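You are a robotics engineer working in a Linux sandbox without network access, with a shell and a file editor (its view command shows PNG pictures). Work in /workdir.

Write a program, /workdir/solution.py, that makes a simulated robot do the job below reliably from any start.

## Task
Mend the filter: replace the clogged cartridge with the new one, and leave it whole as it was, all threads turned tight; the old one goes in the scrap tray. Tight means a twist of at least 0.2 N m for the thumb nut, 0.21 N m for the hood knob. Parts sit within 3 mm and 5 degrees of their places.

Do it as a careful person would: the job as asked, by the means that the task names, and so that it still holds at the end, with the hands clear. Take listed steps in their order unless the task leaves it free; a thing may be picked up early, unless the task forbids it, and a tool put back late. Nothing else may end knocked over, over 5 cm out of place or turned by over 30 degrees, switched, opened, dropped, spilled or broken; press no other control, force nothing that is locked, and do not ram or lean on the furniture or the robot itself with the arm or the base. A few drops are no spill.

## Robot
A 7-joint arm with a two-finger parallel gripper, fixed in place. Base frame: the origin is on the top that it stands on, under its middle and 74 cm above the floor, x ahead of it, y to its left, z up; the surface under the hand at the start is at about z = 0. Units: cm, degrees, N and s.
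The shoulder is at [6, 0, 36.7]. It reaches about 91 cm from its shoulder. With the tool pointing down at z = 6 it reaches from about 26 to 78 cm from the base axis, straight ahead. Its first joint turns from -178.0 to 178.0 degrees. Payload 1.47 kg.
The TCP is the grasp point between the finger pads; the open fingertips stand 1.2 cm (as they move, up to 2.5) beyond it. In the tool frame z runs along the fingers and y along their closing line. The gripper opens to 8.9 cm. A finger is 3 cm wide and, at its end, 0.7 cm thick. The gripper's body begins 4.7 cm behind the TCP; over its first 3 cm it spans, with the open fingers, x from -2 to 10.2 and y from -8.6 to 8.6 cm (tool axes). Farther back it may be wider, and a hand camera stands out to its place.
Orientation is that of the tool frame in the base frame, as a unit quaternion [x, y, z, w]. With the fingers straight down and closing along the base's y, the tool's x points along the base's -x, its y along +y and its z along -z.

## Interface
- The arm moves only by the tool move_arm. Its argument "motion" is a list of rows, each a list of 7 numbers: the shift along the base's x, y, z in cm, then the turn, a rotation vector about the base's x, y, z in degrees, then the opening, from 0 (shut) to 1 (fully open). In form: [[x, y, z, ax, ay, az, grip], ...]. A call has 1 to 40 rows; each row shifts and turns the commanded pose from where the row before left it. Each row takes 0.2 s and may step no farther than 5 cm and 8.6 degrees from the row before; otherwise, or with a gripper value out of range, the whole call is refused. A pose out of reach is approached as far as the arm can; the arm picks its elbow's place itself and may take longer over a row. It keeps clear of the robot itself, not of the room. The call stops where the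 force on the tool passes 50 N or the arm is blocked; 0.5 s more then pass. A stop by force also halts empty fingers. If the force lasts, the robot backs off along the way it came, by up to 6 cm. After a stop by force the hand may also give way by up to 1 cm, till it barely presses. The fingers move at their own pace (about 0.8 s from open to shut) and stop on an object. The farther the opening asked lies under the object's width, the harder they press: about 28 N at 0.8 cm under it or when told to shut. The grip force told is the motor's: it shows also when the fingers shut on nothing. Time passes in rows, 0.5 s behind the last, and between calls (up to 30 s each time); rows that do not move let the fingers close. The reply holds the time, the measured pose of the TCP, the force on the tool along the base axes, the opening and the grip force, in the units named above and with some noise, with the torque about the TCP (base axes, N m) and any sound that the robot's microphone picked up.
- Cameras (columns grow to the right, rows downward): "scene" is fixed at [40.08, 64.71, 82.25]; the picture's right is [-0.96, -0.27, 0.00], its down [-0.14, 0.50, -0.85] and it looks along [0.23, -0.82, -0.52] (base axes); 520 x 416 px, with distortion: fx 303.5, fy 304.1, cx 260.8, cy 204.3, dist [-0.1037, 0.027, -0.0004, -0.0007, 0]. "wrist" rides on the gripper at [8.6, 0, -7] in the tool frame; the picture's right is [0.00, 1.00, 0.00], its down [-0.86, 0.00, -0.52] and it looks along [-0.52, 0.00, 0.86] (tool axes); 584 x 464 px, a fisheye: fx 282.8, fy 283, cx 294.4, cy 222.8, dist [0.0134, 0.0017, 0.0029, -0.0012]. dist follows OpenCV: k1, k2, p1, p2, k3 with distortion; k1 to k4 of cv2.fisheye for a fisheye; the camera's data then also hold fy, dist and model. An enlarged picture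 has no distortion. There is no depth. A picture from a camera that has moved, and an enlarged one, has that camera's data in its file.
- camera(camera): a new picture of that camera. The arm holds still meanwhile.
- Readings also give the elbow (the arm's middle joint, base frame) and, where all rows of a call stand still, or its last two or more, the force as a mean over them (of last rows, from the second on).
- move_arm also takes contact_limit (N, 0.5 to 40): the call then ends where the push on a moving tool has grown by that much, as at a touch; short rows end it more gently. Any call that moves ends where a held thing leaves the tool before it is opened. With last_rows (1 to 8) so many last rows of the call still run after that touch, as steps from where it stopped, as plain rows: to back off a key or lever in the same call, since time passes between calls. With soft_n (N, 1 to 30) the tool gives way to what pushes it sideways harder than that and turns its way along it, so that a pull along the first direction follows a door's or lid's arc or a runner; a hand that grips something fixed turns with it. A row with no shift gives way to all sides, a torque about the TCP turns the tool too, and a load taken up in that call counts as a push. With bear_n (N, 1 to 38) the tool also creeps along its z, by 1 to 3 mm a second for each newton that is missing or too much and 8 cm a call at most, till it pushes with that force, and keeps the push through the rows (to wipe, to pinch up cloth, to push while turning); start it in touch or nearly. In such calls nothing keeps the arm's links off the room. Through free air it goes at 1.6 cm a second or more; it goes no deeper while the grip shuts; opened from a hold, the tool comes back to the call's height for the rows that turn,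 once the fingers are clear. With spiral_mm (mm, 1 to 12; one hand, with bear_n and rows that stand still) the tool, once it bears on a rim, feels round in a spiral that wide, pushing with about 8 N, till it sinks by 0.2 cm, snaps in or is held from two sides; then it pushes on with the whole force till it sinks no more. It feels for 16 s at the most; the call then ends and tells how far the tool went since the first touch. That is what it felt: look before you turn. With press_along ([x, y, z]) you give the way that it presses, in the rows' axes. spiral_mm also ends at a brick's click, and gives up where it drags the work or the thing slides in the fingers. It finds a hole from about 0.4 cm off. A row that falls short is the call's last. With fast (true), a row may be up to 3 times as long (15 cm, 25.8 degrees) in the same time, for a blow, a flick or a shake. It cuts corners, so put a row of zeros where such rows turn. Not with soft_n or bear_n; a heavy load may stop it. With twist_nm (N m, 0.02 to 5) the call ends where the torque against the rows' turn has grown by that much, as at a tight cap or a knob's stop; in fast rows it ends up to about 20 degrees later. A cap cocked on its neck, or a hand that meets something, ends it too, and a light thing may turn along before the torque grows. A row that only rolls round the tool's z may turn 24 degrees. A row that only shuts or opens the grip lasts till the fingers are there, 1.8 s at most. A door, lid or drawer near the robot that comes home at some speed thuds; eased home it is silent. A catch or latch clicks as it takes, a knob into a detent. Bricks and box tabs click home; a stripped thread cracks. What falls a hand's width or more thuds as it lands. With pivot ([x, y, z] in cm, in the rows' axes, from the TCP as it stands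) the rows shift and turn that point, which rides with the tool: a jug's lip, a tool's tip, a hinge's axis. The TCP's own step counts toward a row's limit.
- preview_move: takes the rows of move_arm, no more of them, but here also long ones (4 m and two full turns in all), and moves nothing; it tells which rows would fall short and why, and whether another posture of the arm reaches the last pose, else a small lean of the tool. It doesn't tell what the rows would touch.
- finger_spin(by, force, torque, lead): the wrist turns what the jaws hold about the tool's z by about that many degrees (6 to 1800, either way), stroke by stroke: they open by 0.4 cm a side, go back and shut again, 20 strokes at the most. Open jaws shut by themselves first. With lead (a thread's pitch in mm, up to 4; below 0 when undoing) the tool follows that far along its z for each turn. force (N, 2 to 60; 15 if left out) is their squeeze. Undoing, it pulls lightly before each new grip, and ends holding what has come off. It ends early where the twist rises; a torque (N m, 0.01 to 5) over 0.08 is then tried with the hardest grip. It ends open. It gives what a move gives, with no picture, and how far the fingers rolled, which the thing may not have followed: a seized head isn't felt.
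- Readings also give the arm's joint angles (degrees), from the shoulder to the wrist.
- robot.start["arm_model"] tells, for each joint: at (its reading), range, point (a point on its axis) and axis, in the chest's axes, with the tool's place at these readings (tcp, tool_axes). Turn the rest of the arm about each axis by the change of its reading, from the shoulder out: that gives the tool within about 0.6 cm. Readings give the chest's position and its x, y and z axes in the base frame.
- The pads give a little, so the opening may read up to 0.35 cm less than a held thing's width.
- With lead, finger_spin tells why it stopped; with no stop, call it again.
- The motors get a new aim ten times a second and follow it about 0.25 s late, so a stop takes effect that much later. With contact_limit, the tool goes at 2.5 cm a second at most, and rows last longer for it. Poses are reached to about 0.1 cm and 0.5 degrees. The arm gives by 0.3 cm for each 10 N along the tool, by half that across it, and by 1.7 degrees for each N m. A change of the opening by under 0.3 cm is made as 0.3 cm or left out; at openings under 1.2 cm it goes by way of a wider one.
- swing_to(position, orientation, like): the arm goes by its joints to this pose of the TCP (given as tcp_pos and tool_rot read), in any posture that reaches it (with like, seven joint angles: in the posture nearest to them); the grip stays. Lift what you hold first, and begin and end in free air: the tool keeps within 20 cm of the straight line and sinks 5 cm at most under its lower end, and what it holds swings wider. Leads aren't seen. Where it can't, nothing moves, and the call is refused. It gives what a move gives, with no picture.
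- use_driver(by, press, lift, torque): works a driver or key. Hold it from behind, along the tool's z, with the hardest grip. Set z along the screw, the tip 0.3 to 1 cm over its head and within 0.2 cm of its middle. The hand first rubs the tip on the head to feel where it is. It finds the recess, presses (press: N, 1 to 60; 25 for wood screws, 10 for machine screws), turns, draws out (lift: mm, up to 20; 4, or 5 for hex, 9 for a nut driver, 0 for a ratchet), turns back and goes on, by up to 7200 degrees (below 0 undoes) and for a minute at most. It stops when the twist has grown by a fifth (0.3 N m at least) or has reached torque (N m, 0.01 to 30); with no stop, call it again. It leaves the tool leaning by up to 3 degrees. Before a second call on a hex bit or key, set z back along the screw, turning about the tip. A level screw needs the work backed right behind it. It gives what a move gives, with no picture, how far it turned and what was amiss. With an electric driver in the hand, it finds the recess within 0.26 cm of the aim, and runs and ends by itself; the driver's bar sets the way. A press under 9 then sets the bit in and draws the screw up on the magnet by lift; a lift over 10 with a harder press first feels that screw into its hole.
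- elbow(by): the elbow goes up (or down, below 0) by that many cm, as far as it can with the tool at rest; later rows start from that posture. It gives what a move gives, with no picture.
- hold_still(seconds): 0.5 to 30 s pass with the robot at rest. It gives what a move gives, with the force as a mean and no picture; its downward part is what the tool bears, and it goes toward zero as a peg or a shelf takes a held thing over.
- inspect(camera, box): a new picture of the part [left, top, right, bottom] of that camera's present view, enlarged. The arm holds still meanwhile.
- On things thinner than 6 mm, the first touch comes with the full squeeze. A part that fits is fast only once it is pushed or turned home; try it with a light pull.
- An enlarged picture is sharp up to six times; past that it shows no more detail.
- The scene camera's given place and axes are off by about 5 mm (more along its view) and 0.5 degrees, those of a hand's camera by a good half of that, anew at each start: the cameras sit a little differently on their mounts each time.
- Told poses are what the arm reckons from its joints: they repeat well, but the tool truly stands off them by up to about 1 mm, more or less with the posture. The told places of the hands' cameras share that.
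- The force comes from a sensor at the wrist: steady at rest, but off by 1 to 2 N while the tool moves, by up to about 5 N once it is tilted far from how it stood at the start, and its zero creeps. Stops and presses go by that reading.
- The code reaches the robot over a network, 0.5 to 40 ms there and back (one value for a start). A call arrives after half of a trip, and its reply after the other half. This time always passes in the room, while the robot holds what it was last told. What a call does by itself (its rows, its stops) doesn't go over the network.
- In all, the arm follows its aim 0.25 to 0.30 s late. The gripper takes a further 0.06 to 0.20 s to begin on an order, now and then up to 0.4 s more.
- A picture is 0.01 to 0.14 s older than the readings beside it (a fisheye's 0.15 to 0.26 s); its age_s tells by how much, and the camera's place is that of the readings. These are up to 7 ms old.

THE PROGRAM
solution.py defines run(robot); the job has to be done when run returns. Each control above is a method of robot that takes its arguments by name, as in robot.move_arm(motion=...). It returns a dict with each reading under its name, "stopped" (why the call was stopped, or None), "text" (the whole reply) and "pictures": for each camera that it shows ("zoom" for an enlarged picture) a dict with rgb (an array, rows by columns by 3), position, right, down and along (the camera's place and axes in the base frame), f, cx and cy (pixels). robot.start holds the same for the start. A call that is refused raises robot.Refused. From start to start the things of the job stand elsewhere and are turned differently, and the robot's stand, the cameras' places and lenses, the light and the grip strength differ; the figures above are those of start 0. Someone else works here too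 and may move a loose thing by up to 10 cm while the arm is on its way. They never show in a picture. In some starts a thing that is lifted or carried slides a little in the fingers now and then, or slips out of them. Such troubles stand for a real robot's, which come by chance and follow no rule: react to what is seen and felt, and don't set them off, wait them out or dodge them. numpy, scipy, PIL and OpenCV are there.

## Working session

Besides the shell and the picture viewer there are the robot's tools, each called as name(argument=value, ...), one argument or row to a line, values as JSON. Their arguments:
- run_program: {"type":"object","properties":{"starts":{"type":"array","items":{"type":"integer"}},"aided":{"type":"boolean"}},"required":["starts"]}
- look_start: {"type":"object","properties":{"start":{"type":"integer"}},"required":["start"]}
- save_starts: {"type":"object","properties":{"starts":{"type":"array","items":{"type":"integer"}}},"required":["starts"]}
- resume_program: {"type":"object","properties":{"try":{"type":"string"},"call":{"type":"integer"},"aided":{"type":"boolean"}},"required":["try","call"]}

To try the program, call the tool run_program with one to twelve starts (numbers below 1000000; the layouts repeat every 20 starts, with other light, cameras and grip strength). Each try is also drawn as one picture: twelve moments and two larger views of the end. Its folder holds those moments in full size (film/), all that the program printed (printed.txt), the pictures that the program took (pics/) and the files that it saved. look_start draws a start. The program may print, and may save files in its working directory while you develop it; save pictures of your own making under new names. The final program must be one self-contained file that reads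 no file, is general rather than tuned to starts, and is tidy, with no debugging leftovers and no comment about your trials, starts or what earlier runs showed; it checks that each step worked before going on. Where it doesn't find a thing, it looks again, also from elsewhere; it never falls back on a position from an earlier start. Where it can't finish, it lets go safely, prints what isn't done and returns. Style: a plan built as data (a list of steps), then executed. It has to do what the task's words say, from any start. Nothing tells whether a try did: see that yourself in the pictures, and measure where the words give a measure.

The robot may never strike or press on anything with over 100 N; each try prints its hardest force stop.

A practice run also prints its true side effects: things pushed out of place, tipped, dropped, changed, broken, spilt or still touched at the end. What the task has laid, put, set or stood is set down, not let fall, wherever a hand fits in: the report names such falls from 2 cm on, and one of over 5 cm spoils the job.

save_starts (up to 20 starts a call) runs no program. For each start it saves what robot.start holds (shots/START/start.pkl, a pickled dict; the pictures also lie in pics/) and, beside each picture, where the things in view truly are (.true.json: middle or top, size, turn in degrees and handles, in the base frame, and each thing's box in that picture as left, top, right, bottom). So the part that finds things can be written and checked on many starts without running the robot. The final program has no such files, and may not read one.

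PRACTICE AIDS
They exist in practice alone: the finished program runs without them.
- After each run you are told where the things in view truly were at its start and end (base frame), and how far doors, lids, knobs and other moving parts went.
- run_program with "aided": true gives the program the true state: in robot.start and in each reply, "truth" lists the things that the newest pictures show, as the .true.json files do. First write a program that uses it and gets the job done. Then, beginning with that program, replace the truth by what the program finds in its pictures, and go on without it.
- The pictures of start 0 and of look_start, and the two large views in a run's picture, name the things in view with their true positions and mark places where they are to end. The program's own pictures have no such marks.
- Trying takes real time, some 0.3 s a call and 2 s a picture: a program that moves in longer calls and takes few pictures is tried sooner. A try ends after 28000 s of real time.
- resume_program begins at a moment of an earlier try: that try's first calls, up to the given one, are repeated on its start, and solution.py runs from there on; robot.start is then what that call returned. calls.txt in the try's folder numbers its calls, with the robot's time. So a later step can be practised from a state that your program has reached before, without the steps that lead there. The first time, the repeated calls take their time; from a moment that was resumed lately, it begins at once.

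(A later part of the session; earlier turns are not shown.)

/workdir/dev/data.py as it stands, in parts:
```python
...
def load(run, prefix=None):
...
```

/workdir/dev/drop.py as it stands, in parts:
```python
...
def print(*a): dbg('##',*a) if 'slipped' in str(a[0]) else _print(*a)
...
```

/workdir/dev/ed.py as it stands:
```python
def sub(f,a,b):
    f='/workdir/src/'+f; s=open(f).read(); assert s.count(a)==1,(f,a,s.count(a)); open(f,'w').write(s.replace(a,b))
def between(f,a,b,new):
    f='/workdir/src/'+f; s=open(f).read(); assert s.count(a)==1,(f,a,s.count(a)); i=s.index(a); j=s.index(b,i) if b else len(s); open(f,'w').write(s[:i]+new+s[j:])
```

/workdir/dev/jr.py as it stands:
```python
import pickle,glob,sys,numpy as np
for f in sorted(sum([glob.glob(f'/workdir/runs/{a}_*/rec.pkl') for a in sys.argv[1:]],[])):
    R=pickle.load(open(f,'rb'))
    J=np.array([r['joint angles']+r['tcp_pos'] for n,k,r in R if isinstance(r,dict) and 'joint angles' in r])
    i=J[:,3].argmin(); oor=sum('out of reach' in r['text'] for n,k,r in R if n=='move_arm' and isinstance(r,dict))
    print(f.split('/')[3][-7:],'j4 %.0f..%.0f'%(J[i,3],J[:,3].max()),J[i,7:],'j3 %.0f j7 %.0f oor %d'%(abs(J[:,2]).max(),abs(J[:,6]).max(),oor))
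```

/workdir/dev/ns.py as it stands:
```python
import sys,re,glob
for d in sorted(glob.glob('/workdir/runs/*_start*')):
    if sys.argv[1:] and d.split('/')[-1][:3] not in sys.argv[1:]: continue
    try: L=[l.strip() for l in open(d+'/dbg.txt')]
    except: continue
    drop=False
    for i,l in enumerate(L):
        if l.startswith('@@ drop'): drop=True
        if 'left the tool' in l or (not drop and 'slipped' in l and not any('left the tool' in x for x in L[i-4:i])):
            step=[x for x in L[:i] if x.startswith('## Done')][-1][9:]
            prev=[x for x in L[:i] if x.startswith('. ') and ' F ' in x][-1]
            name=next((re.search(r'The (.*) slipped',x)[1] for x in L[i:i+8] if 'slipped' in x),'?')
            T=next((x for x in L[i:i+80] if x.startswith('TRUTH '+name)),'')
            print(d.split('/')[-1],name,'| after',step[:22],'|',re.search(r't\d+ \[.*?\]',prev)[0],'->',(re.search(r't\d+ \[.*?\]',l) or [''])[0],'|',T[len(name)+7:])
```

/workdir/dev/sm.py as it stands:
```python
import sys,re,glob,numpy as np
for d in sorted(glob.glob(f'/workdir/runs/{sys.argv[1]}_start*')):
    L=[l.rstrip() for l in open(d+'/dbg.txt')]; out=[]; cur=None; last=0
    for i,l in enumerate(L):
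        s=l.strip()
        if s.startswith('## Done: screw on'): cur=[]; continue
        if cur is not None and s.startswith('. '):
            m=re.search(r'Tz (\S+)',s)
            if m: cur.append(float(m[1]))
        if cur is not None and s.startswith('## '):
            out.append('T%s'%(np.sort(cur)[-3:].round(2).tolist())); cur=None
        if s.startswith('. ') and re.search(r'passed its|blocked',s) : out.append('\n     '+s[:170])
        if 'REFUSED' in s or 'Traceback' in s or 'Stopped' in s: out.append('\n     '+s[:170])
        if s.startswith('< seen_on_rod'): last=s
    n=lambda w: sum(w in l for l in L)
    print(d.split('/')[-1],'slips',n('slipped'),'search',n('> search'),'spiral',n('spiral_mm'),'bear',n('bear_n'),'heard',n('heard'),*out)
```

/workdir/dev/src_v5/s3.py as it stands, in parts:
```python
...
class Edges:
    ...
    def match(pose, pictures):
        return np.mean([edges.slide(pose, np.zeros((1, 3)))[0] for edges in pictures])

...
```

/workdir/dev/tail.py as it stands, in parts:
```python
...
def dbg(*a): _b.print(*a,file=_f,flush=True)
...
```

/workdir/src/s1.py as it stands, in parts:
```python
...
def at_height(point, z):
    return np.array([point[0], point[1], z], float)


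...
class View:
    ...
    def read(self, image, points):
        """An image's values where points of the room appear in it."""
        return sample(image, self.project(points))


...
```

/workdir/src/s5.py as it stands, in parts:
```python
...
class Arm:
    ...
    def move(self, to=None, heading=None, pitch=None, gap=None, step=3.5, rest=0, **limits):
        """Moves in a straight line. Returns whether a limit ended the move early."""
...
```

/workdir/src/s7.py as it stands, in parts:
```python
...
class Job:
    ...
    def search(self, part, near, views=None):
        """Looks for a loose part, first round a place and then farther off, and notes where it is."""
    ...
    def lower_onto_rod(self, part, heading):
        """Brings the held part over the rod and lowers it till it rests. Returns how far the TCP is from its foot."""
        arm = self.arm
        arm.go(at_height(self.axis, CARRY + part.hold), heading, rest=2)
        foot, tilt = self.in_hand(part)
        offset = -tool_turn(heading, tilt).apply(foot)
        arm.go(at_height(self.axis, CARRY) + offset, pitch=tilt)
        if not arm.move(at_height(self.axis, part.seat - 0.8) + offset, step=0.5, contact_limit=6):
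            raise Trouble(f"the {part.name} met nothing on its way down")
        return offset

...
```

run_program(
  starts=[98,92,72,112,118,115,132,138,135,104,102,103],
  aided=true,
)

```text
start 98: the program ran to its end; ended at 1148 s after 714 calls; force stops 0; side effects: none; picture: runs/040_start98/film.png
truly, at the start (base frame, cm): new cartridge middle [68.8, -24.4, 2.8], turned -30.0 degrees; filter hood middle [56.0, -17.0, 7.6], turned 180.0 degrees; hood knob middle [56.0, -17.0, 13.1], turned 180.0 degrees; scrap top [39.5, -15.5, 0.4], turned 180.0 degrees; leaflet middle [20.3, -33.4, 13.3], turned 180.0 degrees; scrap tray middle [39.5, -15.5, 1.5], turned 180.0 degrees
truly, at the end (base frame, cm): filter hood middle [56.0, -17.0, 7.6], turned 180.0 degrees; hood knob middle [56.0, -17.0, 13.1], turned 22.0 degrees; clogged cartridge middle [39.4, -15.4, 3.2], turned -159.0 degrees; scrap top [39.5, -15.5, 0.4], turned 180.0 degrees; scrap tray middle [39.5, -15.5, 1.5], turned 180.0 degrees
The new cartridge slipped out of the fingers; looking for it.
The hood knob slipped out of the fingers; looking for it.

start 92: the program ran to its end; ended at 866 s after 558 calls; force stops 0; side effects: none; picture: runs/040_start92/film.png
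truly, at the start (base frame, cm): new cartridge middle [75.4, 11.6, 2.8], turned 16.0 degrees; filter hood middle [56.0, -2.0, 7.6], turned 180.0 degrees; hood knob middle [56.0, -2.0, 13.1], turned 180.0 degrees; scrap top [39.5, -0.5, 0.4], turned 180.0 degrees
truly, at the end (base frame, cm): filter hood middle [56.0, -2.1, 7.6], turned 180.0 degrees; hood knob middle [56.0, -2.0, 13.1], turned -100.0 degrees; clogged cartridge middle [39.1, -0.2, 3.2], turned -176.0 degrees; scrap top [39.5, -0.5, 0.4], turned 180.0 degrees; scrap tray middle [39.5, -0.5, 1.5], turned 180.0 degrees; leaflet middle [28.1, -29.3, 13.3], turned 168.0 degrees

start 72: the program ran to its end; ended at 860 s after 563 calls; force stops 0; side effects: none; picture: runs/040_start72/film.png
truly, at the start (base frame, cm): new cartridge middle [75.4, 11.6, 2.8], turned 16.0 degrees; filter hood middle [56.0, -2.0, 7.6], turned 180.0 degrees; hood knob middle [56.0, -2.0, 13.1], turned 180.0 degrees; scrap top [39.5, -0.5, 0.4], turned 180.0 degrees; scrap tray middle [39.5, -0.5, 1.5], turned 180.0 degrees; leaflet middle [28.1, -29.3, 13.3], turned 168.0 degrees
truly, at the end (base frame, cm): filter hood middle [56.0, -2.0, 7.6], turned -179.0 degrees; hood knob middle [56.0, -2.0, 13.1], turned 68.0 degrees; clogged cartridge middle [39.1, -0.2, 3.2], turned -175.0 degrees; scrap top [39.5, -0.5, 0.4], turned 180.0 degrees; scrap tray middle [39.5, -0.5, 1.5], turned 180.0 degrees

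start 112: the program ran to its end; ended at 891 s after 589 calls; force stops 0; side effects: none; picture: runs/040_start112/film.png
truly, at the start (base frame, cm): new cartridge middle [75.4, 11.7, 2.8], turned 16.0 degrees; filter hood middle [56.0, -2.0, 7.6], turned -180.0 degrees; hood knob middle [56.0, -2.0, 13.1], turned -180.0 degrees; scrap top [39.5, -0.5, 0.4], turned -180.0 degrees
truly, at the end (base frame, cm): filter hood middle [56.0, -2.0, 7.6], turned -180.0 degrees; hood knob middle [56.0, -2.0, 13.1], turned 47.0 degrees; clogged cartridge middle [39.1, -0.1, 3.2], turned -166.0 degrees; scrap top [39.5, -0.5, 0.4], turned 180.0 degrees; scrap tray middle [39.5, -0.5, 1.5], turned 180.0 degrees
The clamp disc slipped out of the fingers; looking for it.

start 118: the program ran to its end; ended at 908 s after 585 calls; force stops 0; side effects: none; picture: runs/040_start118/film.png
truly, at the start (base frame, cm): new cartridge middle [68.8, -24.4, 2.8], turned -30.0 degrees; filter hood middle [56.0, -17.0, 7.6], turned 180.0 degrees; hood knob middle [56.0, -17.0, 13.1], turned 180.0 degrees; scrap top [39.5, -15.5, 0.4], turned 180.0 degrees; scrap tray middle [39.5, -15.5, 1.5], turned 180.0 degrees
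truly, at the end (base frame, cm): filter hood middle [56.0, -17.0, 7.6], turned -180.0 degrees; hood knob middle [56.0, -17.0, 13.1], turned 60.0 degrees; clogged cartridge middle [39.4, -15.3, 3.2], turned -166.0 degrees; scrap top [39.5, -15.5, 0.4], turned 180.0 degrees; scrap tray middle [39.5, -15.5, 1.5], turned 180.0 degrees

start 115: the program ran to its end; ended at 904 s after 583 calls; force stops 0; side effects: none; picture: runs/040_start115/film.png
truly, at the start (base frame, cm): new cartridge middle [69.3, 15.8, 2.8], turned 120.0 degrees; filter hood middle [56.0, -2.0, 7.6], turned 180.0 degrees; hood knob middle [56.0, -2.0, 13.1], turned 180.0 degrees; scrap top [39.5, -0.5, 0.4], turned 180.0 degrees; scrap tray middle [39.5, -0.5, 1.5], turned 180.0 degrees
truly, at the end (base frame, cm): filter hood middle [56.0, -2.0, 7.6], turned -180.0 degrees; hood knob middle [56.0, -2.0, 13.1], turned 68.0 degrees; clogged cartridge middle [39.1, -0.5, 3.2], turned -179.0 degrees; scrap top [39.5, -0.5, 0.4], turned 180.0 degrees; scrap tray middle [39.5, -0.5, 1.5], turned 180.0 degrees; leaflet middle [32.7, -21.7, 13.3], turned 176.0 degrees

start 132: the program ran to its end; ended at 854 s after 577 calls; force stops 0; side effects: none; picture: runs/040_start132/film.png
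truly, at the start (base frame, cm): new cartridge middle [75.4, 11.6, 2.8], turned 16.0 degrees; filter hood middle [56.0, -2.0, 7.6], turned 180.0 degrees; hood knob middle [56.0, -2.0, 13.1], turned 180.0 degrees; scrap top [39.5, -0.5, 0.4], turned 180.0 degrees; scrap tray middle [39.5, -0.5, 1.5], turned 180.0 degrees; leaflet middle [28.1, -29.3, 13.3], turned 168.0 degrees
truly, at the end (base frame, cm): filter hood middle [56.0, -2.1, 7.6], turned 179.0 degrees; hood knob middle [56.0, -2.0, 13.1], turned 24.0 degrees; clogged cartridge middle [39.0, -0.4, 3.2], turned -174.0 degrees; scrap top [39.5, -0.5, 0.4], turned 180.0 degrees; scrap tray middle [39.5, -0.5, 1.5], turned 180.0 degrees

start 138: the program ran to its end; ended at 848 s after 562 calls; force stops 0; side effects: none; picture: runs/040_start138/film.png
truly, at the start (base frame, cm): new cartridge middle [68.8, -24.4, 2.8], turned -30.0 degrees; filter hood middle [56.0, -17.0, 7.6], turned -180.0 degrees; hood knob middle [56.0, -17.0, 13.1], turned -180.0 degrees; scrap top [39.5, -15.5, 0.4], turned -180.0 degrees; leaflet middle [20.3, -33.4, 13.3], turned 180.0 degrees; scrap tray middle [39.5, -15.5, 1.5], turned -180.0 degrees
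truly, at the end (base frame, cm): filter hood middle [56.0, -17.0, 7.6], turned -180.0 degrees; hood knob middle [56.0, -17.0, 13.1], turned 60.0 degrees; clogged cartridge middle [39.2, -15.3, 3.2], turned -175.0 degrees; scrap top [39.5, -15.5, 0.4], turned 180.0 degrees; scrap tray middle [39.5, -15.5, 1.5], turned 180.0 degrees

start 135: the program ran to its end; ended at 992 s after 666 calls; force stops 0; side effects: none; picture: runs/040_start135/film.png
truly, at the start (base frame, cm): new cartridge middle [69.3, 15.8, 2.8], turned 120.0 degrees; filter hood middle [56.0, -2.0, 7.6], turned 180.0 degrees; hood knob middle [56.0, -2.0, 13.1], turned 180.0 degrees; scrap top [39.5, -0.5, 0.4], turned 180.0 degrees; leaflet middle [32.7, -21.7, 13.3], turned 176.0 degrees; scrap tray middle [39.5, -0.5, 1.5], turned 180.0 degrees
truly, at the end (base frame, cm): filter hood middle [56.0, -2.0, 7.6], turned 180.0 degrees; hood knob middle [56.0, -2.0, 13.1], turned 57.0 degrees; clogged cartridge middle [39.3, -0.2, 3.2], turned -175.0 degrees; scrap top [39.5, -0.5, 0.4], turned 180.0 degrees; scrap tray middle [39.5, -0.5, 1.5], turned 180.0 degrees; leaflet middle [32.7, -21.7, 13.3], turned 176.0 degrees

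start 104: the program ran to its end; ended at 1009 s after 692 calls; force stops 0; side effects: none; picture: runs/040_start104/film.png
truly, at the start (base frame, cm): new cartridge middle [37.4, -43.1, 2.8], turned -167.0 degrees; filter hood middle [43.1, -33.2, 7.6], turned -45.0 degrees; hood knob middle [43.1, -33.2, 13.1], turned -45.0 degrees; scrap top [53.7, -46.0, 0.4], turned -45.0 degrees; scrap tray middle [53.7, -46.0, 1.5], turned -45.0 degrees
truly, at the end (base frame, cm): filter hood middle [43.2, -33.2, 7.6], turned -45.0 degrees; hood knob middle [43.1, -33.2, 13.1], turned 155.0 degrees; clogged cartridge middle [54.3, -46.0, 3.2], turned -116.0 degrees; scrap top [53.7, -46.0, 0.4], turned -45.0 degrees; scrap tray middle [53.7, -46.0, 1.5], turned -45.0 degrees; leaflet middle [78.6, -42.4, 13.3], turned -44.0 degrees

start 102: the program ran to its end; ended at 924 s after 606 calls; force stops 0; side effects: none; picture: runs/040_start102/film.png
truly, at the start (base frame, cm): new cartridge middle [38.6, 13.4, 2.8], turned 55.0 degrees; filter hood middle [41.0, 3.0, 7.6], turned 180.0 degrees; hood knob middle [41.0, 3.0, 13.1], turned 180.0 degrees; scrap top [24.5, 4.5, 0.4], turned 180.0 degrees; scrap tray middle [24.5, 4.5, 1.5], turned 180.0 degrees
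truly, at the end (base frame, cm): filter hood middle [41.0, 3.0, 7.6], turned 180.0 degrees; hood knob middle [41.0, 3.0, 13.1], turned -99.0 degrees; clogged cartridge middle [27.7, 5.1, 3.2], turned 174.0 degrees; scrap top [24.5, 4.5, 0.4], turned 180.0 degrees; scrap tray middle [24.5, 4.5, 1.5], turned 180.0 degrees; leaflet middle [25.1, -27.1, 13.3], turned 163.0 degrees
The thumb nut slipped out of the fingers; looking for it.
The clogged cartridge slipped out of the fingers; looking for it.

start 103: the program ran to its end; ended at 899 s after 605 calls; force stops 0; side effects: none; picture: runs/040_start103/film.png
truly, at the start (base frame, cm): new cartridge middle [46.7, -7.8, 2.8], turned -89.0 degrees; filter hood middle [41.0, -17.0, 7.6], turned 180.0 degrees; hood knob middle [41.0, -17.0, 13.1], turned 180.0 degrees; scrap top [24.5, -15.5, 0.4], turned 180.0 degrees; scrap tray middle [24.5, -15.5, 1.5], turned 180.0 degrees; leaflet middle [16.2, -34.6, 13.3], turned 179.0 degrees
truly, at the end (base frame, cm): filter hood middle [41.0, -17.0, 7.6], turned -180.0 degrees; hood knob middle [41.0, -17.0, 13.1], turned 31.0 degrees; clogged cartridge middle [24.1, -15.3, 3.2], turned -160.0 degrees; scrap top [24.5, -15.5, 0.4], turned 180.0 degrees; scrap tray middle [24.5, -15.5, 1.5], turned 180.0 degrees; leaflet middle [16.2, -34.6, 13.3], turned 179.0 degrees
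The filter hood slipped out of the fingers; looking for it.
```

```bash
cd /workdir; python3 dev/jr.py 040; python3 dev/sm.py 040 | cut -c4-120; python3 dev/ns.py 039 040 | cut -c4-170; for s in 104 135; do grep "< hood_error" runs/040_start$s/dbg.txt | awk '{printf "%s ",$3}'; echo; done
```

```text
tart102 j4 110..178 [49.14 27.58 29.91] j3 59 j7 146 oor 0
tart103 j4 91..176 [ 59.29 -23.74  29.96] j3 55 j7 150 oor 0
tart104 j4 65..144 [ 54.35 -46.04  25.06] j3 42 j7 138 oor 0
tart112 j4 47..158 [75.59 11.24 21.13] j3 36 j7 141 oor 0
tart115 j4 49..158 [72.23 16.33 29.89] j3 30 j7 151 oor 0
tart118 j4 48..151 [ 69.56 -25.43  29.97] j3 64 j7 150 oor 0
tart132 j4 47..158 [74.78 11.38 24.99] j3 66 j7 153 oor 0
tart135 j4 49..158 [72.18 16.38 30.04] j3 32 j7 129 oor 0
tart138 j4 48..151 [ 69.3  -25.98  29.85] j3 26 j7 145 oor 0
start72 j4 46..158 [75.68 11.8  20.15] j3 41 j7 137 oor 0
start92 j4 46..158 [75.59 11.62 20.04] j3 36 j7 129 oor 0
start98 j4 47..150 [ 69.68 -25.1   30.11] j3 34 j7 152 oor 0
_start102 slips 2 search 2 spiral 0 bear 0 heard 1 T[0.32, 0.33, 0.34] T[0.3, 0.31, 0.37]
_start103 slips 1 search 1 spiral 0 bear 0 heard 0 T[0.3, 0.32, 0.4] T[0.33, 0.36, 0.47]
_start104 slips 0 search 1 spiral 0 bear 0 heard 0 T[0.29, 0.3, 0.36] T[0.31, 0.34, 0.43]
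_start112 slips 1 search 1 spiral 0 bear 0 heard 0 T[0.31, 0.33, 0.33] T[0.29, 0.38, 0.4]
_start115 slips 0 search 1 spiral 0 bear 0 heard 0 T[0.28, 0.3, 0.33] T[0.39, 0.39, 0.44]
_start118 slips 0 search 1 spiral 0 bear 1 heard 0 T[0.31, 0.32, 0.35] T[0.32, 0.32, 0.45]
_start132 slips 0 search 1 spiral 0 bear 0 heard 0 T[0.32, 0.36, 0.39] T[0.36, 0.38, 0.42]
_start135 slips 0 search 1 spiral 0 bear 0 heard 0 T[0.3, 0.3, 0.37] T[0.31, 0.35, 0.39]
_start138 slips 0 search 1 spiral 0 bear 0 heard 0 T[0.28, 0.32, 0.36] T[0.29, 0.31, 0.35]
_start72 slips 0 search 1 spiral 0 bear 0 heard 0 T[0.3, 0.32, 0.37] T[0.32, 0.33, 0.38]
_start92 slips 0 search 1 spiral 0 bear 0 heard 0 T[0.27, 0.33, 0.35] T[0.31, 0.34, 0.4]
_start98 slips 2 search 3 spiral 0 bear 0 heard 1 T[0.31, 0.36, 0.4] T[0.31, 0.31, 0.36]
_start96 hood knob | after turn the hood as it wa | t725 [46.08, 3.75, 2.9] -> t727 [46.08, 3.76, 16.41] | [40.9, -1.1, 1.0] yaw -74.0 tilt 180
_start97 thumb nut | after put on the clamp disc | t546 [57.22, 3.38, 2.79] -> t548 [57.21, 3.36, 14.08] | [61.9, 5.9, 0.7] yaw -7.0 tilt 180
_start99 filter hood | after take off the hood knob | t218 [45.99, -17.03, 11.39] -> t220 [45.97, -17.06, 15.38] | [44.2, -6.7, 4.6] yaw -180.0 tilt 0
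_start102 thumb nut | after take off the hood | t361 [40.94, 3.04, 16.98] -> t362 [47.71, 14.84, 16.96] | [46.8, 24.5, 0.7] yaw 114.0 tilt 0
_start102 clogged cartridge | after take off the clamp dis | t464 [40.91, 3.06, 9.05] -> t467 [40.93, 3.06, 15.15] | [27.6, 5.1, 16.8] yaw 174.0 tilt 0
_start103 filter hood | after take off the hood knob | t214 [41.06, -17.06, 11.41] -> t216 [41.07, -17.06, 16.32] | [40.9, -17.1, 8.0] yaw -178.0 tilt 3
_start112 clamp disc | after put on the new cartrid | t519 [55.96, -2.0, 17.03] -> t523 [55.97, -2.04, 11.35] | [56.0, -2.0, 9.2] yaw -159.0 tilt 0
_start98 new cartridge | after put the clogged cartri | t492 [68.98, -24.19, 6.06] -> t494 [69.0, -24.19, 20.21] | [68.6, -24.2, 2.8] yaw -62.0 tilt 0
_start98 hood knob | after turn the hood as it wa | t793 [56.12, -6.3, 2.96] -> t795 [56.06, -6.23, 16.93] | [64.1, -0.3, 1.0] yaw -123.0 tilt 180
-3.03 0.07 -4.78 -4.92 0.49 0.40 
-0.68 -5.32 -5.42 -0.01 -0.06 
```

run_program(
  starts=[100,101,105,106,107,108,109,110,111,113,114,116],
  aided=true,
)

```text
start 100: the program ran to its end; ended at 969 s after 616 calls; force stops 0; side effects: none; picture: runs/041_start100/film.png
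truly, at the start (base frame, cm): new cartridge middle [56.0, -16.3, 2.8], turned 97.0 degrees; filter hood middle [46.0, -12.0, 7.6], turned 180.0 degrees; hood knob middle [46.0, -12.0, 13.1], turned 180.0 degrees; scrap top [29.5, -10.5, 0.4], turned 180.0 degrees; leaflet middle [20.7, -29.2, 13.3], turned -177.0 degrees; scrap tray middle [29.5, -10.5, 1.5], turned 180.0 degrees
truly, at the end (base frame, cm): filter hood middle [46.0, -12.0, 7.6], turned 180.0 degrees; hood knob middle [46.0, -12.0, 13.1], turned -54.0 degrees; clogged cartridge middle [29.2, -10.5, 3.2], turned -178.0 degrees; scrap top [29.5, -10.5, 0.4], turned 180.0 degrees; scrap tray middle [29.5, -10.5, 1.5], turned 180.0 degrees; leaflet middle [20.7, -29.2, 13.3], turned -177.0 degrees

start 101: the program ran to its end; ended at 894 s after 573 calls; force stops 0; side effects: none; picture: runs/041_start101/film.png
truly, at the start (base frame, cm): new cartridge middle [54.3, 10.8, 2.8], turned 86.0 degrees; filter hood middle [56.0, -7.0, 7.6], turned 180.0 degrees; hood knob middle [56.0, -7.0, 13.1], turned 180.0 degrees; scrap top [39.5, -5.5, 0.4], turned 180.0 degrees; scrap tray middle [39.5, -5.5, 1.5], turned 180.0 degrees; leaflet middle [19.8, -25.3, 13.3], turned 171.0 degrees
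truly, at the end (base frame, cm): filter hood middle [56.0, -7.0, 7.6], turned -180.0 degrees; hood knob middle [56.0, -7.0, 13.1], turned 70.0 degrees; clogged cartridge middle [39.4, -5.1, 3.2], turned 167.0 degrees; scrap top [39.5, -5.5, 0.4], turned 180.0 degrees; scrap tray middle [39.5, -5.5, 1.5], turned 180.0 degrees

start 105: the program ran to its end; ended at 966 s after 621 calls; force stops 0; side effects: none; picture: runs/041_start105/film.png
truly, at the start (base frame, cm): new cartridge middle [60.2, -17.0, 2.8], turned 104.0 degrees; filter hood middle [46.0, -12.0, 7.6], turned 180.0 degrees; hood knob middle [46.0, -12.0, 13.1], turned 180.0 degrees; scrap top [29.5, -10.5, 0.4], turned 180.0 degrees; leaflet middle [18.1, -43.9, 13.3], turned 163.0 degrees
truly, at the end (base frame, cm): filter hood middle [46.0, -12.0, 7.6], turned 179.0 degrees; hood knob middle [46.0, -12.0, 13.1], turned 64.0 degrees; clogged cartridge middle [29.3, -10.2, 3.2], turned -175.0 degrees; scrap top [29.5, -10.5, 0.4], turned 180.0 degrees; scrap tray middle [29.5, -10.5, 1.5], turned 180.0 degrees

start 106: the program ran to its end; ended at 871 s after 573 calls; force stops 1, the hardest at 50 N; side effects: none; picture: runs/041_start106/film.png
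truly, at the start (base frame, cm): new cartridge middle [64.0, -16.3, 2.8], turned -172.0 degrees; filter hood middle [46.0, -17.0, 7.6], turned 180.0 degrees; hood knob middle [46.0, -17.0, 13.1], turned 180.0 degrees; scrap top [29.5, -15.5, 0.4], turned 180.0 degrees; scrap tray middle [29.5, -15.5, 1.5], turned 180.0 degrees
truly, at the end (base frame, cm): filter hood middle [46.0, -17.0, 7.6], turned 180.0 degrees; hood knob middle [46.0, -17.0, 13.1], turned -124.0 degrees; clogged cartridge middle [29.4, -15.6, 3.2], turned 177.0 degrees; scrap top [29.5, -15.5, 0.4], turned 180.0 degrees; scrap tray middle [29.5, -15.5, 1.5], turned 180.0 degrees; leaflet middle [26.7, -48.2, 13.3], turned 169.0 degrees

start 107: the program ran to its end; ended at 880 s after 578 calls; force stops 0; side effects: none; picture: runs/041_start107/film.png
truly, at the start (base frame, cm): new cartridge middle [52.0, 7.3, 2.8], turned -42.0 degrees; filter hood middle [51.0, -12.0, 7.6], turned -180.0 degrees; hood knob middle [51.0, -12.0, 13.1], turned -180.0 degrees; scrap top [34.5, -10.5, 0.4], turned -180.0 degrees
truly, at the end (base frame, cm): filter hood middle [51.0, -12.1, 7.6], turned 179.0 degrees; hood knob middle [51.0, -12.0, 13.1], turned 63.0 degrees; clogged cartridge middle [34.1, -10.2, 3.2], turned -161.0 degrees; scrap top [34.5, -10.5, 0.4], turned -180.0 degrees; scrap tray middle [34.5, -10.5, 1.5], turned -180.0 degrees; leaflet middle [21.4, -33.9, 13.3], turned -163.0 degrees

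start 108: the program ran to its end; ended at 891 s after 586 calls; force stops 0; side effects: none; picture: runs/041_start108/film.png
truly, at the start (base frame, cm): new cartridge middle [41.9, 5.5, 2.8], turned -76.0 degrees; filter hood middle [51.0, -7.0, 7.6], turned 180.0 degrees; hood knob middle [51.0, -7.0, 13.1], turned 180.0 degrees; scrap top [34.5, -5.5, 0.4], turned 180.0 degrees; scrap tray middle [34.5, -5.5, 1.5], turned 180.0 degrees
truly, at the end (base frame, cm): filter hood middle [51.0, -7.0, 7.6], turned 179.0 degrees; hood knob middle [51.0, -7.0, 13.1], turned 76.0 degrees; clogged cartridge middle [34.4, -5.2, 3.2], turned -177.0 degrees; scrap top [34.5, -5.5, 0.4], turned 180.0 degrees; scrap tray middle [34.5, -5.5, 1.5], turned 180.0 degrees; leaflet middle [25.1, -31.9, 13.3], turned -174.0 degrees

start 109: the program ran to its end; ended at 885 s after 589 calls; force stops 0; side effects: none; picture: runs/041_start109/film.png
truly, at the start (base frame, cm): new cartridge middle [55.8, -9.0, 2.8], turned 162.0 degrees; filter hood middle [46.0, -12.0, 7.6], turned 180.0 degrees; hood knob middle [46.0, -12.0, 13.1], turned 180.0 degrees; scrap top [29.5, -10.5, 0.4], turned 180.0 degrees; leaflet middle [13.6, -35.4, 13.3], turned 160.0 degrees; scrap tray middle [29.5, -10.5, 1.5], turned 180.0 degrees
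truly, at the end (base frame, cm): filter hood middle [46.0, -12.0, 7.6], turned -180.0 degrees; hood knob middle [46.0, -12.0, 13.1], turned -128.0 degrees; clogged cartridge middle [29.2, -10.2, 3.2], turned -179.0 degrees; scrap top [29.5, -10.5, 0.4], turned 180.0 degrees; scrap tray middle [29.5, -10.5, 1.5], turned 180.0 degrees

start 110: the program ran to its end; ended at 920 s after 591 calls; force stops 0; side effects: none; picture: runs/041_start110/film.png
truly, at the start (base frame, cm): new cartridge middle [59.3, -21.5, 2.8], turned 29.0 degrees; filter hood middle [46.0, -17.0, 7.6], turned 180.0 degrees; hood knob middle [46.0, -17.0, 13.1], turned 180.0 degrees; scrap top [29.5, -15.5, 0.4], turned 180.0 degrees; scrap tray middle [29.5, -15.5, 1.5], turned 180.0 degrees; leaflet middle [22.2, -46.0, 13.3], turned -165.0 degrees
truly, at the end (base frame, cm): filter hood middle [46.0, -17.1, 7.6], turned 179.0 degrees; hood knob middle [46.0, -17.0, 13.1], turned 46.0 degrees; clogged cartridge middle [29.0, -17.1, 3.2], turned 176.0 degrees; scrap top [29.5, -15.5, 0.4], turned 180.0 degrees; scrap tray middle [29.5, -15.5, 1.5], turned 180.0 degrees; leaflet middle [22.2, -46.0, 13.3], turned -165.0 degrees

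start 111: the program ran to its end; ended at 971 s after 635 calls; force stops 0; side effects: none; picture: runs/041_start111/film.png
truly, at the start (base frame, cm): new cartridge middle [63.8, -21.0, 2.8], turned -167.0 degrees; filter hood middle [46.0, -17.0, 7.6], turned 180.0 degrees; hood knob middle [46.0, -17.0, 13.1], turned 180.0 degrees; scrap top [29.5, -15.5, 0.4], turned 180.0 degrees; leaflet middle [14.8, -39.4, 13.3], turned 168.0 degrees
truly, at the end (base frame, cm): filter hood middle [46.0, -17.0, 7.6], turned -180.0 degrees; hood knob middle [46.0, -17.0, 13.1], turned 54.0 degrees; clogged cartridge middle [29.4, -14.6, 3.2], turned 177.0 degrees; scrap top [29.5, -15.5, 0.4], turned 180.0 degrees; scrap tray middle [29.5, -15.5, 1.5], turned 180.0 degrees; leaflet middle [14.8, -39.4, 13.3], turned 168.0 degrees

start 113: the program ran to its end; ended at 1179 s after 721 calls; force stops 0; side effects: none; picture: runs/041_start113/film.png
truly, at the start (base frame, cm): new cartridge middle [62.4, -5.4, 2.8], turned 96.0 degrees; filter hood middle [51.0, 3.0, 7.6], turned 180.0 degrees; hood knob middle [51.0, 3.0, 13.1], turned 180.0 degrees; scrap top [34.5, 4.5, 0.4], turned 180.0 degrees; leaflet middle [25.2, -23.7, 13.3], turned -177.0 degrees
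truly, at the end (base frame, cm): filter hood middle [51.0, 3.0, 7.6], turned 179.0 degrees; hood knob middle [51.0, 3.0, 13.1], turned 84.0 degrees; clogged cartridge middle [34.3, 4.4, 3.2], turned 175.0 degrees; scrap top [34.5, 4.5, 0.4], turned 180.0 degrees; scrap tray middle [34.5, 4.5, 1.5], turned 180.0 degrees; leaflet middle [25.2, -23.7, 13.3], turned -177.0 degrees
The filter hood slipped out of the fingers; looking for it.

start 114: the program ran to its end; ended at 843 s after 568 calls; force stops 0; side effects: none; picture: runs/041_start114/film.png
truly, at the start (base frame, cm): new cartridge middle [56.1, -15.2, 2.8], turned -157.0 degrees; filter hood middle [46.0, -7.0, 7.6], turned 180.0 degrees; hood knob middle [46.0, -7.0, 13.1], turned 180.0 degrees; scrap top [29.5, -5.5, 0.4], turned 180.0 degrees; leaflet middle [24.4, -41.8, 13.3], turned -172.0 degrees; scrap tray middle [29.5, -5.5, 1.5], turned 180.0 degrees
truly, at the end (base frame, cm): filter hood middle [46.0, -7.0, 7.6], turned 180.0 degrees; hood knob middle [46.0, -7.0, 13.1], turned 57.0 degrees; clogged cartridge middle [29.1, -5.5, 3.2], turned -176.0 degrees; scrap top [29.5, -5.5, 0.4], turned 180.0 degrees; scrap tray middle [29.5, -5.5, 1.5], turned 180.0 degrees

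start 116: the program ran to its end; ended at 856 s after 575 calls; force stops 0; side effects: none; picture: runs/041_start116/film.png
truly, at the start (base frame, cm): new cartridge middle [49.2, -17.9, 2.8], turned 161.0 degrees; filter hood middle [46.0, -7.0, 7.6], turned 180.0 degrees; hood knob middle [46.0, -7.0, 13.1], turned 180.0 degrees; scrap top [29.5, -5.5, 0.4], turned 180.0 degrees; scrap tray middle [29.5, -5.5, 1.5], turned 180.0 degrees
truly, at the end (base frame, cm): filter hood middle [46.0, -7.0, 7.6], turned -179.0 degrees; hood knob middle [46.0, -7.0, 13.1], turned 55.0 degrees; clogged cartridge middle [29.3, -5.4, 3.2], turned 180.0 degrees; scrap top [29.5, -5.5, 0.4], turned 180.0 degrees; scrap tray middle [29.5, -5.5, 1.5], turned 180.0 degrees
```

```bash
cd /workdir; grep -n -B9 -A8 "passed\|50 N\|over 50\|force on the tool pass" runs/041_start106/dbg.txt | cut -c1-190 | head -40; python3 - <<'E'
import pickle
R=pickle.load(open('runs/041_start106/rec.pkl','rb'))
for i,(n,k,r) in enumerate(R):
    if isinstance(r,dict) and r.get('stopped') and 'changed' not in r['stopped'] and 'torque grew' not in r['stopped']: print(i,n,r['stopped'],{a:b for a,b in k.items() if a!='motion'},len(k['motion']),k['motion'][-1])
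E
```

```text
806-  . 496 t760 [45.87, -17.0, 16.97] h70 p0.1 F [-0.4, 0.3, -0.6] Tz 0.0 o 3.08 16.0 
807-  > in_hand hood knob
808-    . 497 inspect
809-       TRUTH hood knob [45.9, -17.1, 15.1] yaw 85.0 tilt 0
810-    . 498 t761 [45.87, -17.0, 16.97] h70 p0.1 F [-0.4, 0.1, -0.6] Tz 0.0 o 3.08 17.1 
811-    = fit_shifted (d knob@[ 45.87 -17.    14.37] lean 0/-55, 0.72, 120)
812-    = fit_shifted (d knob@[ 45.82 -17.11  14.19] lean 1/-102, 0.80, 121)
813-  < in_hand ([0.   0.   2.65], 0.00)
814-  . 499 t762 [45.9, -17.05, 16.75] h70 p0.1 F [0.2, 0.2, -0.5] Tz 0.0 o 3.08 16.7 
815:  . 500 t763 [46.04, -16.75, 15.52] h70 p0.5 F [1.5, 2.0, -4.3] Tz 0.0 o 3.08 15.9 contact_limit=6 stopped in row 4: the force on the tool passed its
816-< lower_onto_rod [-0.   -0.    2.65]
817-> work_down hood knob [-0.   -0.    2.65] 13.10
818-< work_down True
819-> screw_on hood knob
820-  . 501 t766 [46.06, -16.84, 15.62] h-110 p-0.3 F [-0.2, 0.4, -0.6] Tz -0.01 o 3.08 16.0 twist_nm=0.12 
821-  . 502 t767 [46.05, -16.84, 15.61] h-110 p-0.3 F [-0.3, 0.5, -0.3] Tz -0.01 o 4.2 0.1 
822-  . 503 t769 [46.03, -16.84, 15.62] h70 p-0.1 F [-0.1, 0.3, -0.6] Tz -0.01 o 4.2 0.0 
823-  . 504 t770 [46.02, -16.85, 15.61] h70 p-0.2 F [-0.2, 0.2, -0.5] Tz -0.03 o 3.12 18.4 
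500 move_arm stopped in row 4: the force on the tool passed its limit at 50 N (the readings are from after the stop); the commanded pose is now the measured one {'contact_limit': 6} 6 [0.0, 0.0, -0.4666666666666665, 0.0, 0.0, 0.0, 0.3258426966292135]
```

```bash
cd /workdir; python3 - <<'E'
import glob,re,numpy as np
out={}
for f in sorted(glob.glob('runs/03[2679]_*/dbg.txt')+glob.glob('runs/04*/dbg.txt')):
    L=[l.strip() for l in open(f)]
    for i,l in enumerate(L):
        if l.startswith('< lower_onto_rod') and L[i+1].startswith('> work_down'):
            name=L[i+1].split('[')[0][12:].strip()
            g=lambda s:np.array(eval(re.search(r't\d+ (\[.*?\])',s)[1])); F=lambda s:np.array(eval(re.search(r'F (\[.*?\])',s)[1]))
            mv=[x for x in L[i-6:i] if x.startswith('. ') and ' F ' in x]
            out.setdefault(name,[]).append((np.linalg.norm(g(mv[-1])[:2]-g(mv[-2])[:2]),np.linalg.norm(F(mv[-1])[:2]),F(mv[-1])[2],g(mv[-1])[2]))
for k,v in out.items():
    v=np.array(v); print(k,len(v),'shift',np.percentile(v[:,0],[50,90,100]).round(2),'Fxy',np.percentile(v[:,1],[50,90,100]).round(1),'Fz',np.percentile(v[:,2],[0,10,50,90,100]).round(1),'z',np.percentile(v[:,3],[0,10,50,90,100]).round(2))
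E
```

```text
new cartridge 61 shift [0.06 0.12 0.16] Fxy [0.5 1.2 2.7] Fz [-0.6  0.   0.6  1.1  1.6] z [8.91 8.94 8.99 9.07 9.57]
clamp disc 60 shift [0.06 0.1  0.17] Fxy [0.6 1.1 3.1] Fz [-1.5 -0.3  0.5  1.2  1.4] z [11.24 11.31 11.35 11.43 13.56]
thumb nut 61 shift [0.07 0.12 0.27] Fxy [0.7 1.7 2.5] Fz [-4.7 -0.8  0.2  1.   2.2] z [13.21 13.29 13.38 13.52 15.47]
filter hood 61 shift [0.06 0.09 0.14] Fxy [0.6 1.1 2.4] Fz [-2.8 -1.7 -0.5  0.6  1.9] z [11.26 11.3  11.39 11.71 12.28]
hood knob 61 shift [0.08 0.12 0.33] Fxy [0.6 2.2 4.3] Fz [-4.3 -0.7  0.5  1.1  1.6] z [15.46 15.53 15.62 15.68 15.89]
```

```bash
cd /workdir; python3 - <<'E'
exec(open('dev/ed.py').read())
sub('s7.py','''        if not arm.move(at_height(self.axis, part.seat - 0.8) + offset, step=0.5, contact_limit=6):
''','''        step = 0.18 if part.pitch else 0.5
        if not arm.move(at_height(self.axis, part.seat - 0.8) + offset, step=step, contact_limit=6):
''')
E
dev/mk.sh dev/tail.py
```

```text
(no output)
```

run_program(
  starts=[106,117,119,120,121,122,123,124,125,126,127,128],
  aided=true,
)

```text
start 106: the program ran to its end; ended at 1024 s after 664 calls; force stops 0; side effects: none; picture: runs/042_start106/film.png
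truly, at the start (base frame, cm): new cartridge middle [64.0, -16.3, 2.8], turned -172.0 degrees; filter hood middle [46.0, -17.0, 7.6], turned 180.0 degrees; hood knob middle [46.0, -17.0, 13.1], turned 180.0 degrees; scrap top [29.5, -15.5, 0.4], turned 180.0 degrees; scrap tray middle [29.5, -15.5, 1.5], turned 180.0 degrees
truly, at the end (base frame, cm): filter hood middle [46.0, -17.0, 7.6], turned 179.0 degrees; hood knob middle [46.0, -17.0, 13.1], turned -44.0 degrees; clogged cartridge middle [29.1, -15.3, 3.2], turned 173.0 degrees; scrap top [29.5, -15.5, 0.4], turned 180.0 degrees; scrap tray middle [29.5, -15.5, 1.5], turned 180.0 degrees; leaflet middle [26.7, -48.2, 13.3], turned 169.0 degrees
The clamp disc slipped out of the fingers; looking for it.

start 117: the program ran to its end; ended at 937 s after 600 calls; force stops 0; side effects: none; picture: runs/042_start117/film.png
truly, at the start (base frame, cm): new cartridge middle [41.9, -16.3, 2.8], turned 125.0 degrees; filter hood middle [51.0, -7.0, 7.6], turned 180.0 degrees; hood knob middle [51.0, -7.0, 13.1], turned 180.0 degrees; scrap top [34.5, -5.5, 0.4], turned 180.0 degrees
truly, at the end (base frame, cm): filter hood middle [51.0, -7.0, 7.6], turned -179.0 degrees; hood knob middle [51.0, -7.0, 13.1], turned -120.0 degrees; clogged cartridge middle [34.1, -5.5, 3.2], turned 174.0 degrees; scrap top [34.5, -5.5, 0.4], turned 180.0 degrees; scrap tray middle [34.5, -5.5, 1.5], turned 180.0 degrees

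start 119: the program ran to its end; ended at 981 s after 619 calls; force stops 0; side effects: none; picture: runs/042_start119/film.png
truly, at the start (base frame, cm): new cartridge middle [65.1, -0.1, 2.8], turned 126.0 degrees; filter hood middle [46.0, -17.0, 7.6], turned 180.0 degrees; hood knob middle [46.0, -17.0, 13.1], turned 180.0 degrees; scrap top [29.5, -15.5, 0.4], turned 180.0 degrees; leaflet middle [29.0, -43.9, 13.3], turned 162.0 degrees; scrap tray middle [29.5, -15.5, 1.5], turned 180.0 degrees
truly, at the end (base frame, cm): filter hood middle [46.0, -17.0, 7.6], turned 179.0 degrees; hood knob middle [46.0, -17.0, 13.1], turned -35.0 degrees; clogged cartridge middle [29.1, -15.2, 3.2], turned 178.0 degrees; scrap top [29.5, -15.5, 0.4], turned 180.0 degrees; scrap tray middle [29.5, -15.5, 1.5], turned 180.0 degrees; leaflet middle [29.0, -43.9, 13.3], turned 162.0 degrees

start 120: the program ran to its end; ended at 1017 s after 655 calls; force stops 0; side effects: none; picture: runs/042_start120/film.png
truly, at the start (base frame, cm): new cartridge middle [56.0, -16.3, 2.8], turned 97.0 degrees; filter hood middle [46.0, -12.0, 7.6], turned 180.0 degrees; hood knob middle [46.0, -12.0, 13.1], turned 180.0 degrees; scrap top [29.5, -10.5, 0.4], turned 180.0 degrees
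truly, at the end (base frame, cm): filter hood middle [46.0, -12.0, 7.6], turned 180.0 degrees; hood knob middle [46.0, -12.0, 13.1], turned 53.0 degrees; clogged cartridge middle [29.2, -10.5, 3.2], turned -178.0 degrees; scrap top [29.5, -10.5, 0.4], turned 180.0 degrees; scrap tray middle [29.5, -10.5, 1.5], turned 180.0 degrees; leaflet middle [20.7, -29.2, 13.3], turned -177.0 degrees
The thumb nut slipped out of the fingers; looking for it.
The filter hood slipped out of the fingers; looking for it.

start 121: the program ran to its end; ended at 967 s after 626 calls; force stops 0; side effects: none; picture: runs/042_start121/film.png
truly, at the start (base frame, cm): new cartridge middle [54.3, 10.8, 2.8], turned 86.0 degrees; filter hood middle [56.0, -7.0, 7.6], turned 180.0 degrees; hood knob middle [56.0, -7.0, 13.1], turned 180.0 degrees; scrap top [39.5, -5.5, 0.4], turned 180.0 degrees; leaflet middle [19.8, -25.3, 13.3], turned 171.0 degrees; scrap tray middle [39.5, -5.5, 1.5], turned 180.0 degrees
truly, at the end (base frame, cm): filter hood middle [56.0, -7.0, 7.6], turned -179.0 degrees; hood knob middle [56.0, -7.0, 13.1], turned -114.0 degrees; clogged cartridge middle [39.1, -5.2, 3.2], turned -180.0 degrees; scrap top [39.5, -5.5, 0.4], turned 180.0 degrees; scrap tray middle [39.5, -5.5, 1.5], turned 180.0 degrees

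start 122: the program ran to its end; ended at 893 s after 582 calls; force stops 0; side effects: none; picture: runs/042_start122/film.png
truly, at the start (base frame, cm): new cartridge middle [38.6, 13.4, 2.8], turned 55.0 degrees; filter hood middle [41.0, 3.0, 7.6], turned 180.0 degrees; hood knob middle [41.0, 3.0, 13.1], turned 180.0 degrees; scrap top [24.5, 4.5, 0.4], turned 180.0 degrees; leaflet middle [25.1, -27.1, 13.3], turned 163.0 degrees; scrap tray middle [24.5, 4.5, 1.5], turned 180.0 degrees
truly, at the end (base frame, cm): filter hood middle [41.0, 3.0, 7.6], turned -180.0 degrees; hood knob middle [41.0, 3.0, 13.1], turned 59.0 degrees; clogged cartridge middle [27.5, 5.5, 3.2], turned -171.0 degrees; scrap top [24.5, 4.5, 0.4], turned 180.0 degrees; scrap tray middle [24.5, 4.5, 1.5], turned 180.0 degrees; leaflet middle [25.1, -27.1, 13.3], turned 163.0 degrees

start 123: the program ran to its end; ended at 1017 s after 672 calls; force stops 0; side effects: none; picture: runs/042_start123/film.png
truly, at the start (base frame, cm): new cartridge middle [46.7, -7.8, 2.8], turned -89.0 degrees; filter hood middle [41.0, -17.0, 7.6], turned 180.0 degrees; hood knob middle [41.0, -17.0, 13.1], turned 180.0 degrees; scrap top [24.5, -15.5, 0.4], turned 180.0 degrees; leaflet middle [16.2, -34.6, 13.3], turned 179.0 degrees; scrap tray middle [24.5, -15.5, 1.5], turned 180.0 degrees
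truly, at the end (base frame, cm): filter hood middle [41.0, -17.0, 7.6], turned -180.0 degrees; hood knob middle [41.0, -17.0, 13.1], turned 8.0 degrees; clogged cartridge middle [24.2, -15.4, 3.2], turned -167.0 degrees; scrap top [24.5, -15.5, 0.4], turned 180.0 degrees; scrap tray middle [24.5, -15.5, 1.5], turned 180.0 degrees; leaflet middle [16.2, -34.6, 13.3], turned 179.0 degrees
The filter hood slipped out of the fingers; looking for it.

start 124: the program ran to its end; ended at 1031 s after 704 calls; force stops 0; side effects: none; picture: runs/042_start124/film.png
truly, at the start (base frame, cm): new cartridge middle [37.4, -43.1, 2.8], turned -167.0 degrees; filter hood middle [43.1, -33.2, 7.6], turned -45.0 degrees; hood knob middle [43.1, -33.2, 13.1], turned -45.0 degrees; scrap top [53.7, -46.0, 0.4], turned -45.0 degrees
truly, at the end (base frame, cm): filter hood middle [43.1, -33.3, 7.6], turned -45.0 degrees; hood knob middle [43.1, -33.2, 13.1], turned 126.0 degrees; clogged cartridge middle [53.9, -46.2, 3.2], turned -45.0 degrees; scrap top [53.7, -46.0, 0.4], turned -45.0 degrees; scrap tray middle [53.7, -46.0, 1.5], turned -45.0 degrees; leaflet middle [78.6, -42.4, 13.3], turned -44.0 degrees

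start 125: the program ran to its end; ended at 944 s after 609 calls; force stops 0; side effects: none; picture: runs/042_start125/film.png
truly, at the start (base frame, cm): new cartridge middle [60.2, -17.0, 2.8], turned 104.0 degrees; filter hood middle [46.0, -12.0, 7.6], turned 180.0 degrees; hood knob middle [46.0, -12.0, 13.1], turned 180.0 degrees; scrap top [29.5, -10.5, 0.4], turned 180.0 degrees; scrap tray middle [29.5, -10.5, 1.5], turned 180.0 degrees
truly, at the end (base frame, cm): filter hood middle [46.0, -12.0, 7.6], turned 180.0 degrees; hood knob middle [46.0, -12.0, 13.1], turned 77.0 degrees; clogged cartridge middle [29.3, -9.0, 3.2], turned -177.0 degrees; scrap top [29.5, -10.5, 0.4], turned 180.0 degrees; scrap tray middle [29.5, -10.5, 1.5], turned 180.0 degrees

start 126: the program ran to its end; ended at 892 s after 564 calls; force stops 0; side effects: none; picture: runs/042_start126/film.png
truly, at the start (base frame, cm): new cartridge middle [64.0, -16.3, 2.8], turned -172.0 degrees; filter hood middle [46.0, -17.0, 7.6], turned 180.0 degrees; hood knob middle [46.0, -17.0, 13.1], turned 180.0 degrees; scrap top [29.5, -15.5, 0.4], turned 180.0 degrees
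truly, at the end (base frame, cm): filter hood middle [46.0, -17.0, 7.6], turned -179.0 degrees; hood knob middle [46.0, -17.0, 13.1], turned 47.0 degrees; clogged cartridge middle [29.2, -15.3, 3.2], turned 177.0 degrees; scrap top [29.5, -15.5, 0.4], turned 180.0 degrees; scrap tray middle [29.5, -15.5, 1.5], turned 180.0 degrees; leaflet middle [26.7, -48.2, 13.3], turned 169.0 degrees

start 127: the program ran to its end; ended at 966 s after 625 calls; force stops 0; side effects: none; picture: runs/042_start127/film.png
truly, at the start (base frame, cm): new cartridge middle [52.0, 7.3, 2.8], turned -42.0 degrees; filter hood middle [51.0, -12.0, 7.6], turned 180.0 degrees; hood knob middle [51.0, -12.0, 13.1], turned 180.0 degrees; scrap top [34.5, -10.5, 0.4], turned 180.0 degrees; scrap tray middle [34.5, -10.5, 1.5], turned 180.0 degrees; leaflet middle [21.4, -33.9, 13.3], turned -163.0 degrees
truly, at the end (base frame, cm): filter hood middle [51.0, -12.0, 7.6], turned -180.0 degrees; hood knob middle [51.0, -12.0, 13.1], turned 70.0 degrees; clogged cartridge middle [34.1, -10.3, 3.2], turned -176.0 degrees; scrap top [34.5, -10.5, 0.4], turned 180.0 degrees; scrap tray middle [34.5, -10.5, 1.5], turned 180.0 degrees; leaflet middle [21.4, -33.9, 13.3], turned -163.0 degrees
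The clamp disc slipped out of the fingers; looking for it.

start 128: the program ran to its end; ended at 889 s after 560 calls; force stops 0; side effects: none; picture: runs/042_start128/film.png
truly, at the start (base frame, cm): new cartridge middle [41.9, 5.5, 2.8], turned -76.0 degrees; filter hood middle [51.0, -7.0, 7.6], turned 180.0 degrees; hood knob middle [51.0, -7.0, 13.1], turned 180.0 degrees; scrap top [34.5, -5.5, 0.4], turned 180.0 degrees; leaflet middle [25.1, -31.9, 13.3], turned -174.0 degrees; scrap tray middle [34.5, -5.5, 1.5], turned 180.0 degrees
truly, at the end (base frame, cm): filter hood middle [51.0, -7.0, 7.6], turned 179.0 degrees; hood knob middle [51.0, -7.0, 13.1], turned -98.0 degrees; clogged cartridge middle [34.4, -5.2, 3.2], turned -176.0 degrees; scrap top [34.5, -5.5, 0.4], turned 180.0 degrees; scrap tray middle [34.5, -5.5, 1.5], turned 180.0 degrees; leaflet middle [25.1, -31.9, 13.3], turned -174.0 degrees
```

```bash
cd /workdir; cat > dev/hid.py <<'E'
import sys,re,glob,numpy as np,collections
n=0
for d in sorted(sum([glob.glob(f'/workdir/runs/{a}_start*') for a in sys.argv[1:]],[])):
    L=[l.strip() for l in open(d+'/dbg.txt')]; T={}
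    if not any('stayed in place' in l and 'Done' in l for l in L): print(d[-12:],'NOT FINISHED'); continue
    for l in L:
        m=re.match(r'TRUTH (.*?) \[(.*?)\].*tilt (\S+)',l)
        if m: T[m[1]]=(np.array(eval(m[2])),float(m[3]))
    ax=T['hood knob'][0][:2]; bad=[]
    for k,z in (('new cartridge',5.75),('clamp disc',9.2),('thumb nut',10.6)):
        p,t=T[k]
        if np.linalg.norm(p[:2]-ax)>0.21 or abs(p[2]-z)>0.11 or min(t,180-t if 'cart' in k else 999)>1: bad.append((k,p,t))
    c=collections.Counter(m[1] for l in L for m in [re.match(r'> (\w+)',l)] if m)
    base=dict(search=1,seen_anyhow=1,reach_for=12,lower_onto_rod=5,set_down=5,screw_on=2,find_tray=3,hood_error=2,choose_parking=4,recover=0,turn_over=0)
    extra={k:c[k]-v for k,v in base.items() if c[k]!=v}
    n+=1
    if bad or extra: print(d[-12:],bad or '',*[f'{k}{v:+d}' for k,v in extra.items()])
print(n,'finished')
E
python3 dev/hid.py 041 042
```

```text
041_start100  search+1 seen_anyhow+3
041_start105  search+1 seen_anyhow+2 reach_for+1
041_start107  reach_for+1
041_start111  search+1 seen_anyhow+3 reach_for+1
041_start113  search+1 seen_anyhow+3 reach_for+4 hood_error+1 recover+1 turn_over+2
042_start106  search+2 seen_anyhow+4 reach_for+1 recover+1
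042_start117  search+1 seen_anyhow+2
042_start119  search+1 seen_anyhow+3
042_start120  search+2 seen_anyhow+2 reach_for+3 lower_onto_rod+1 hood_error+1 recover+2
042_start121  search+1 seen_anyhow+2 reach_for+1
042_start123  search+2 seen_anyhow+3 reach_for+2 hood_error+1 recover+1
042_start124  search+1 seen_anyhow+2 reach_for+4 hood_error+3
042_start125  seen_anyhow+1
042_start126  set_down+1 choose_parking+1
042_start127  search+1 seen_anyhow+2 reach_for+1 recover+1
24 finished
```

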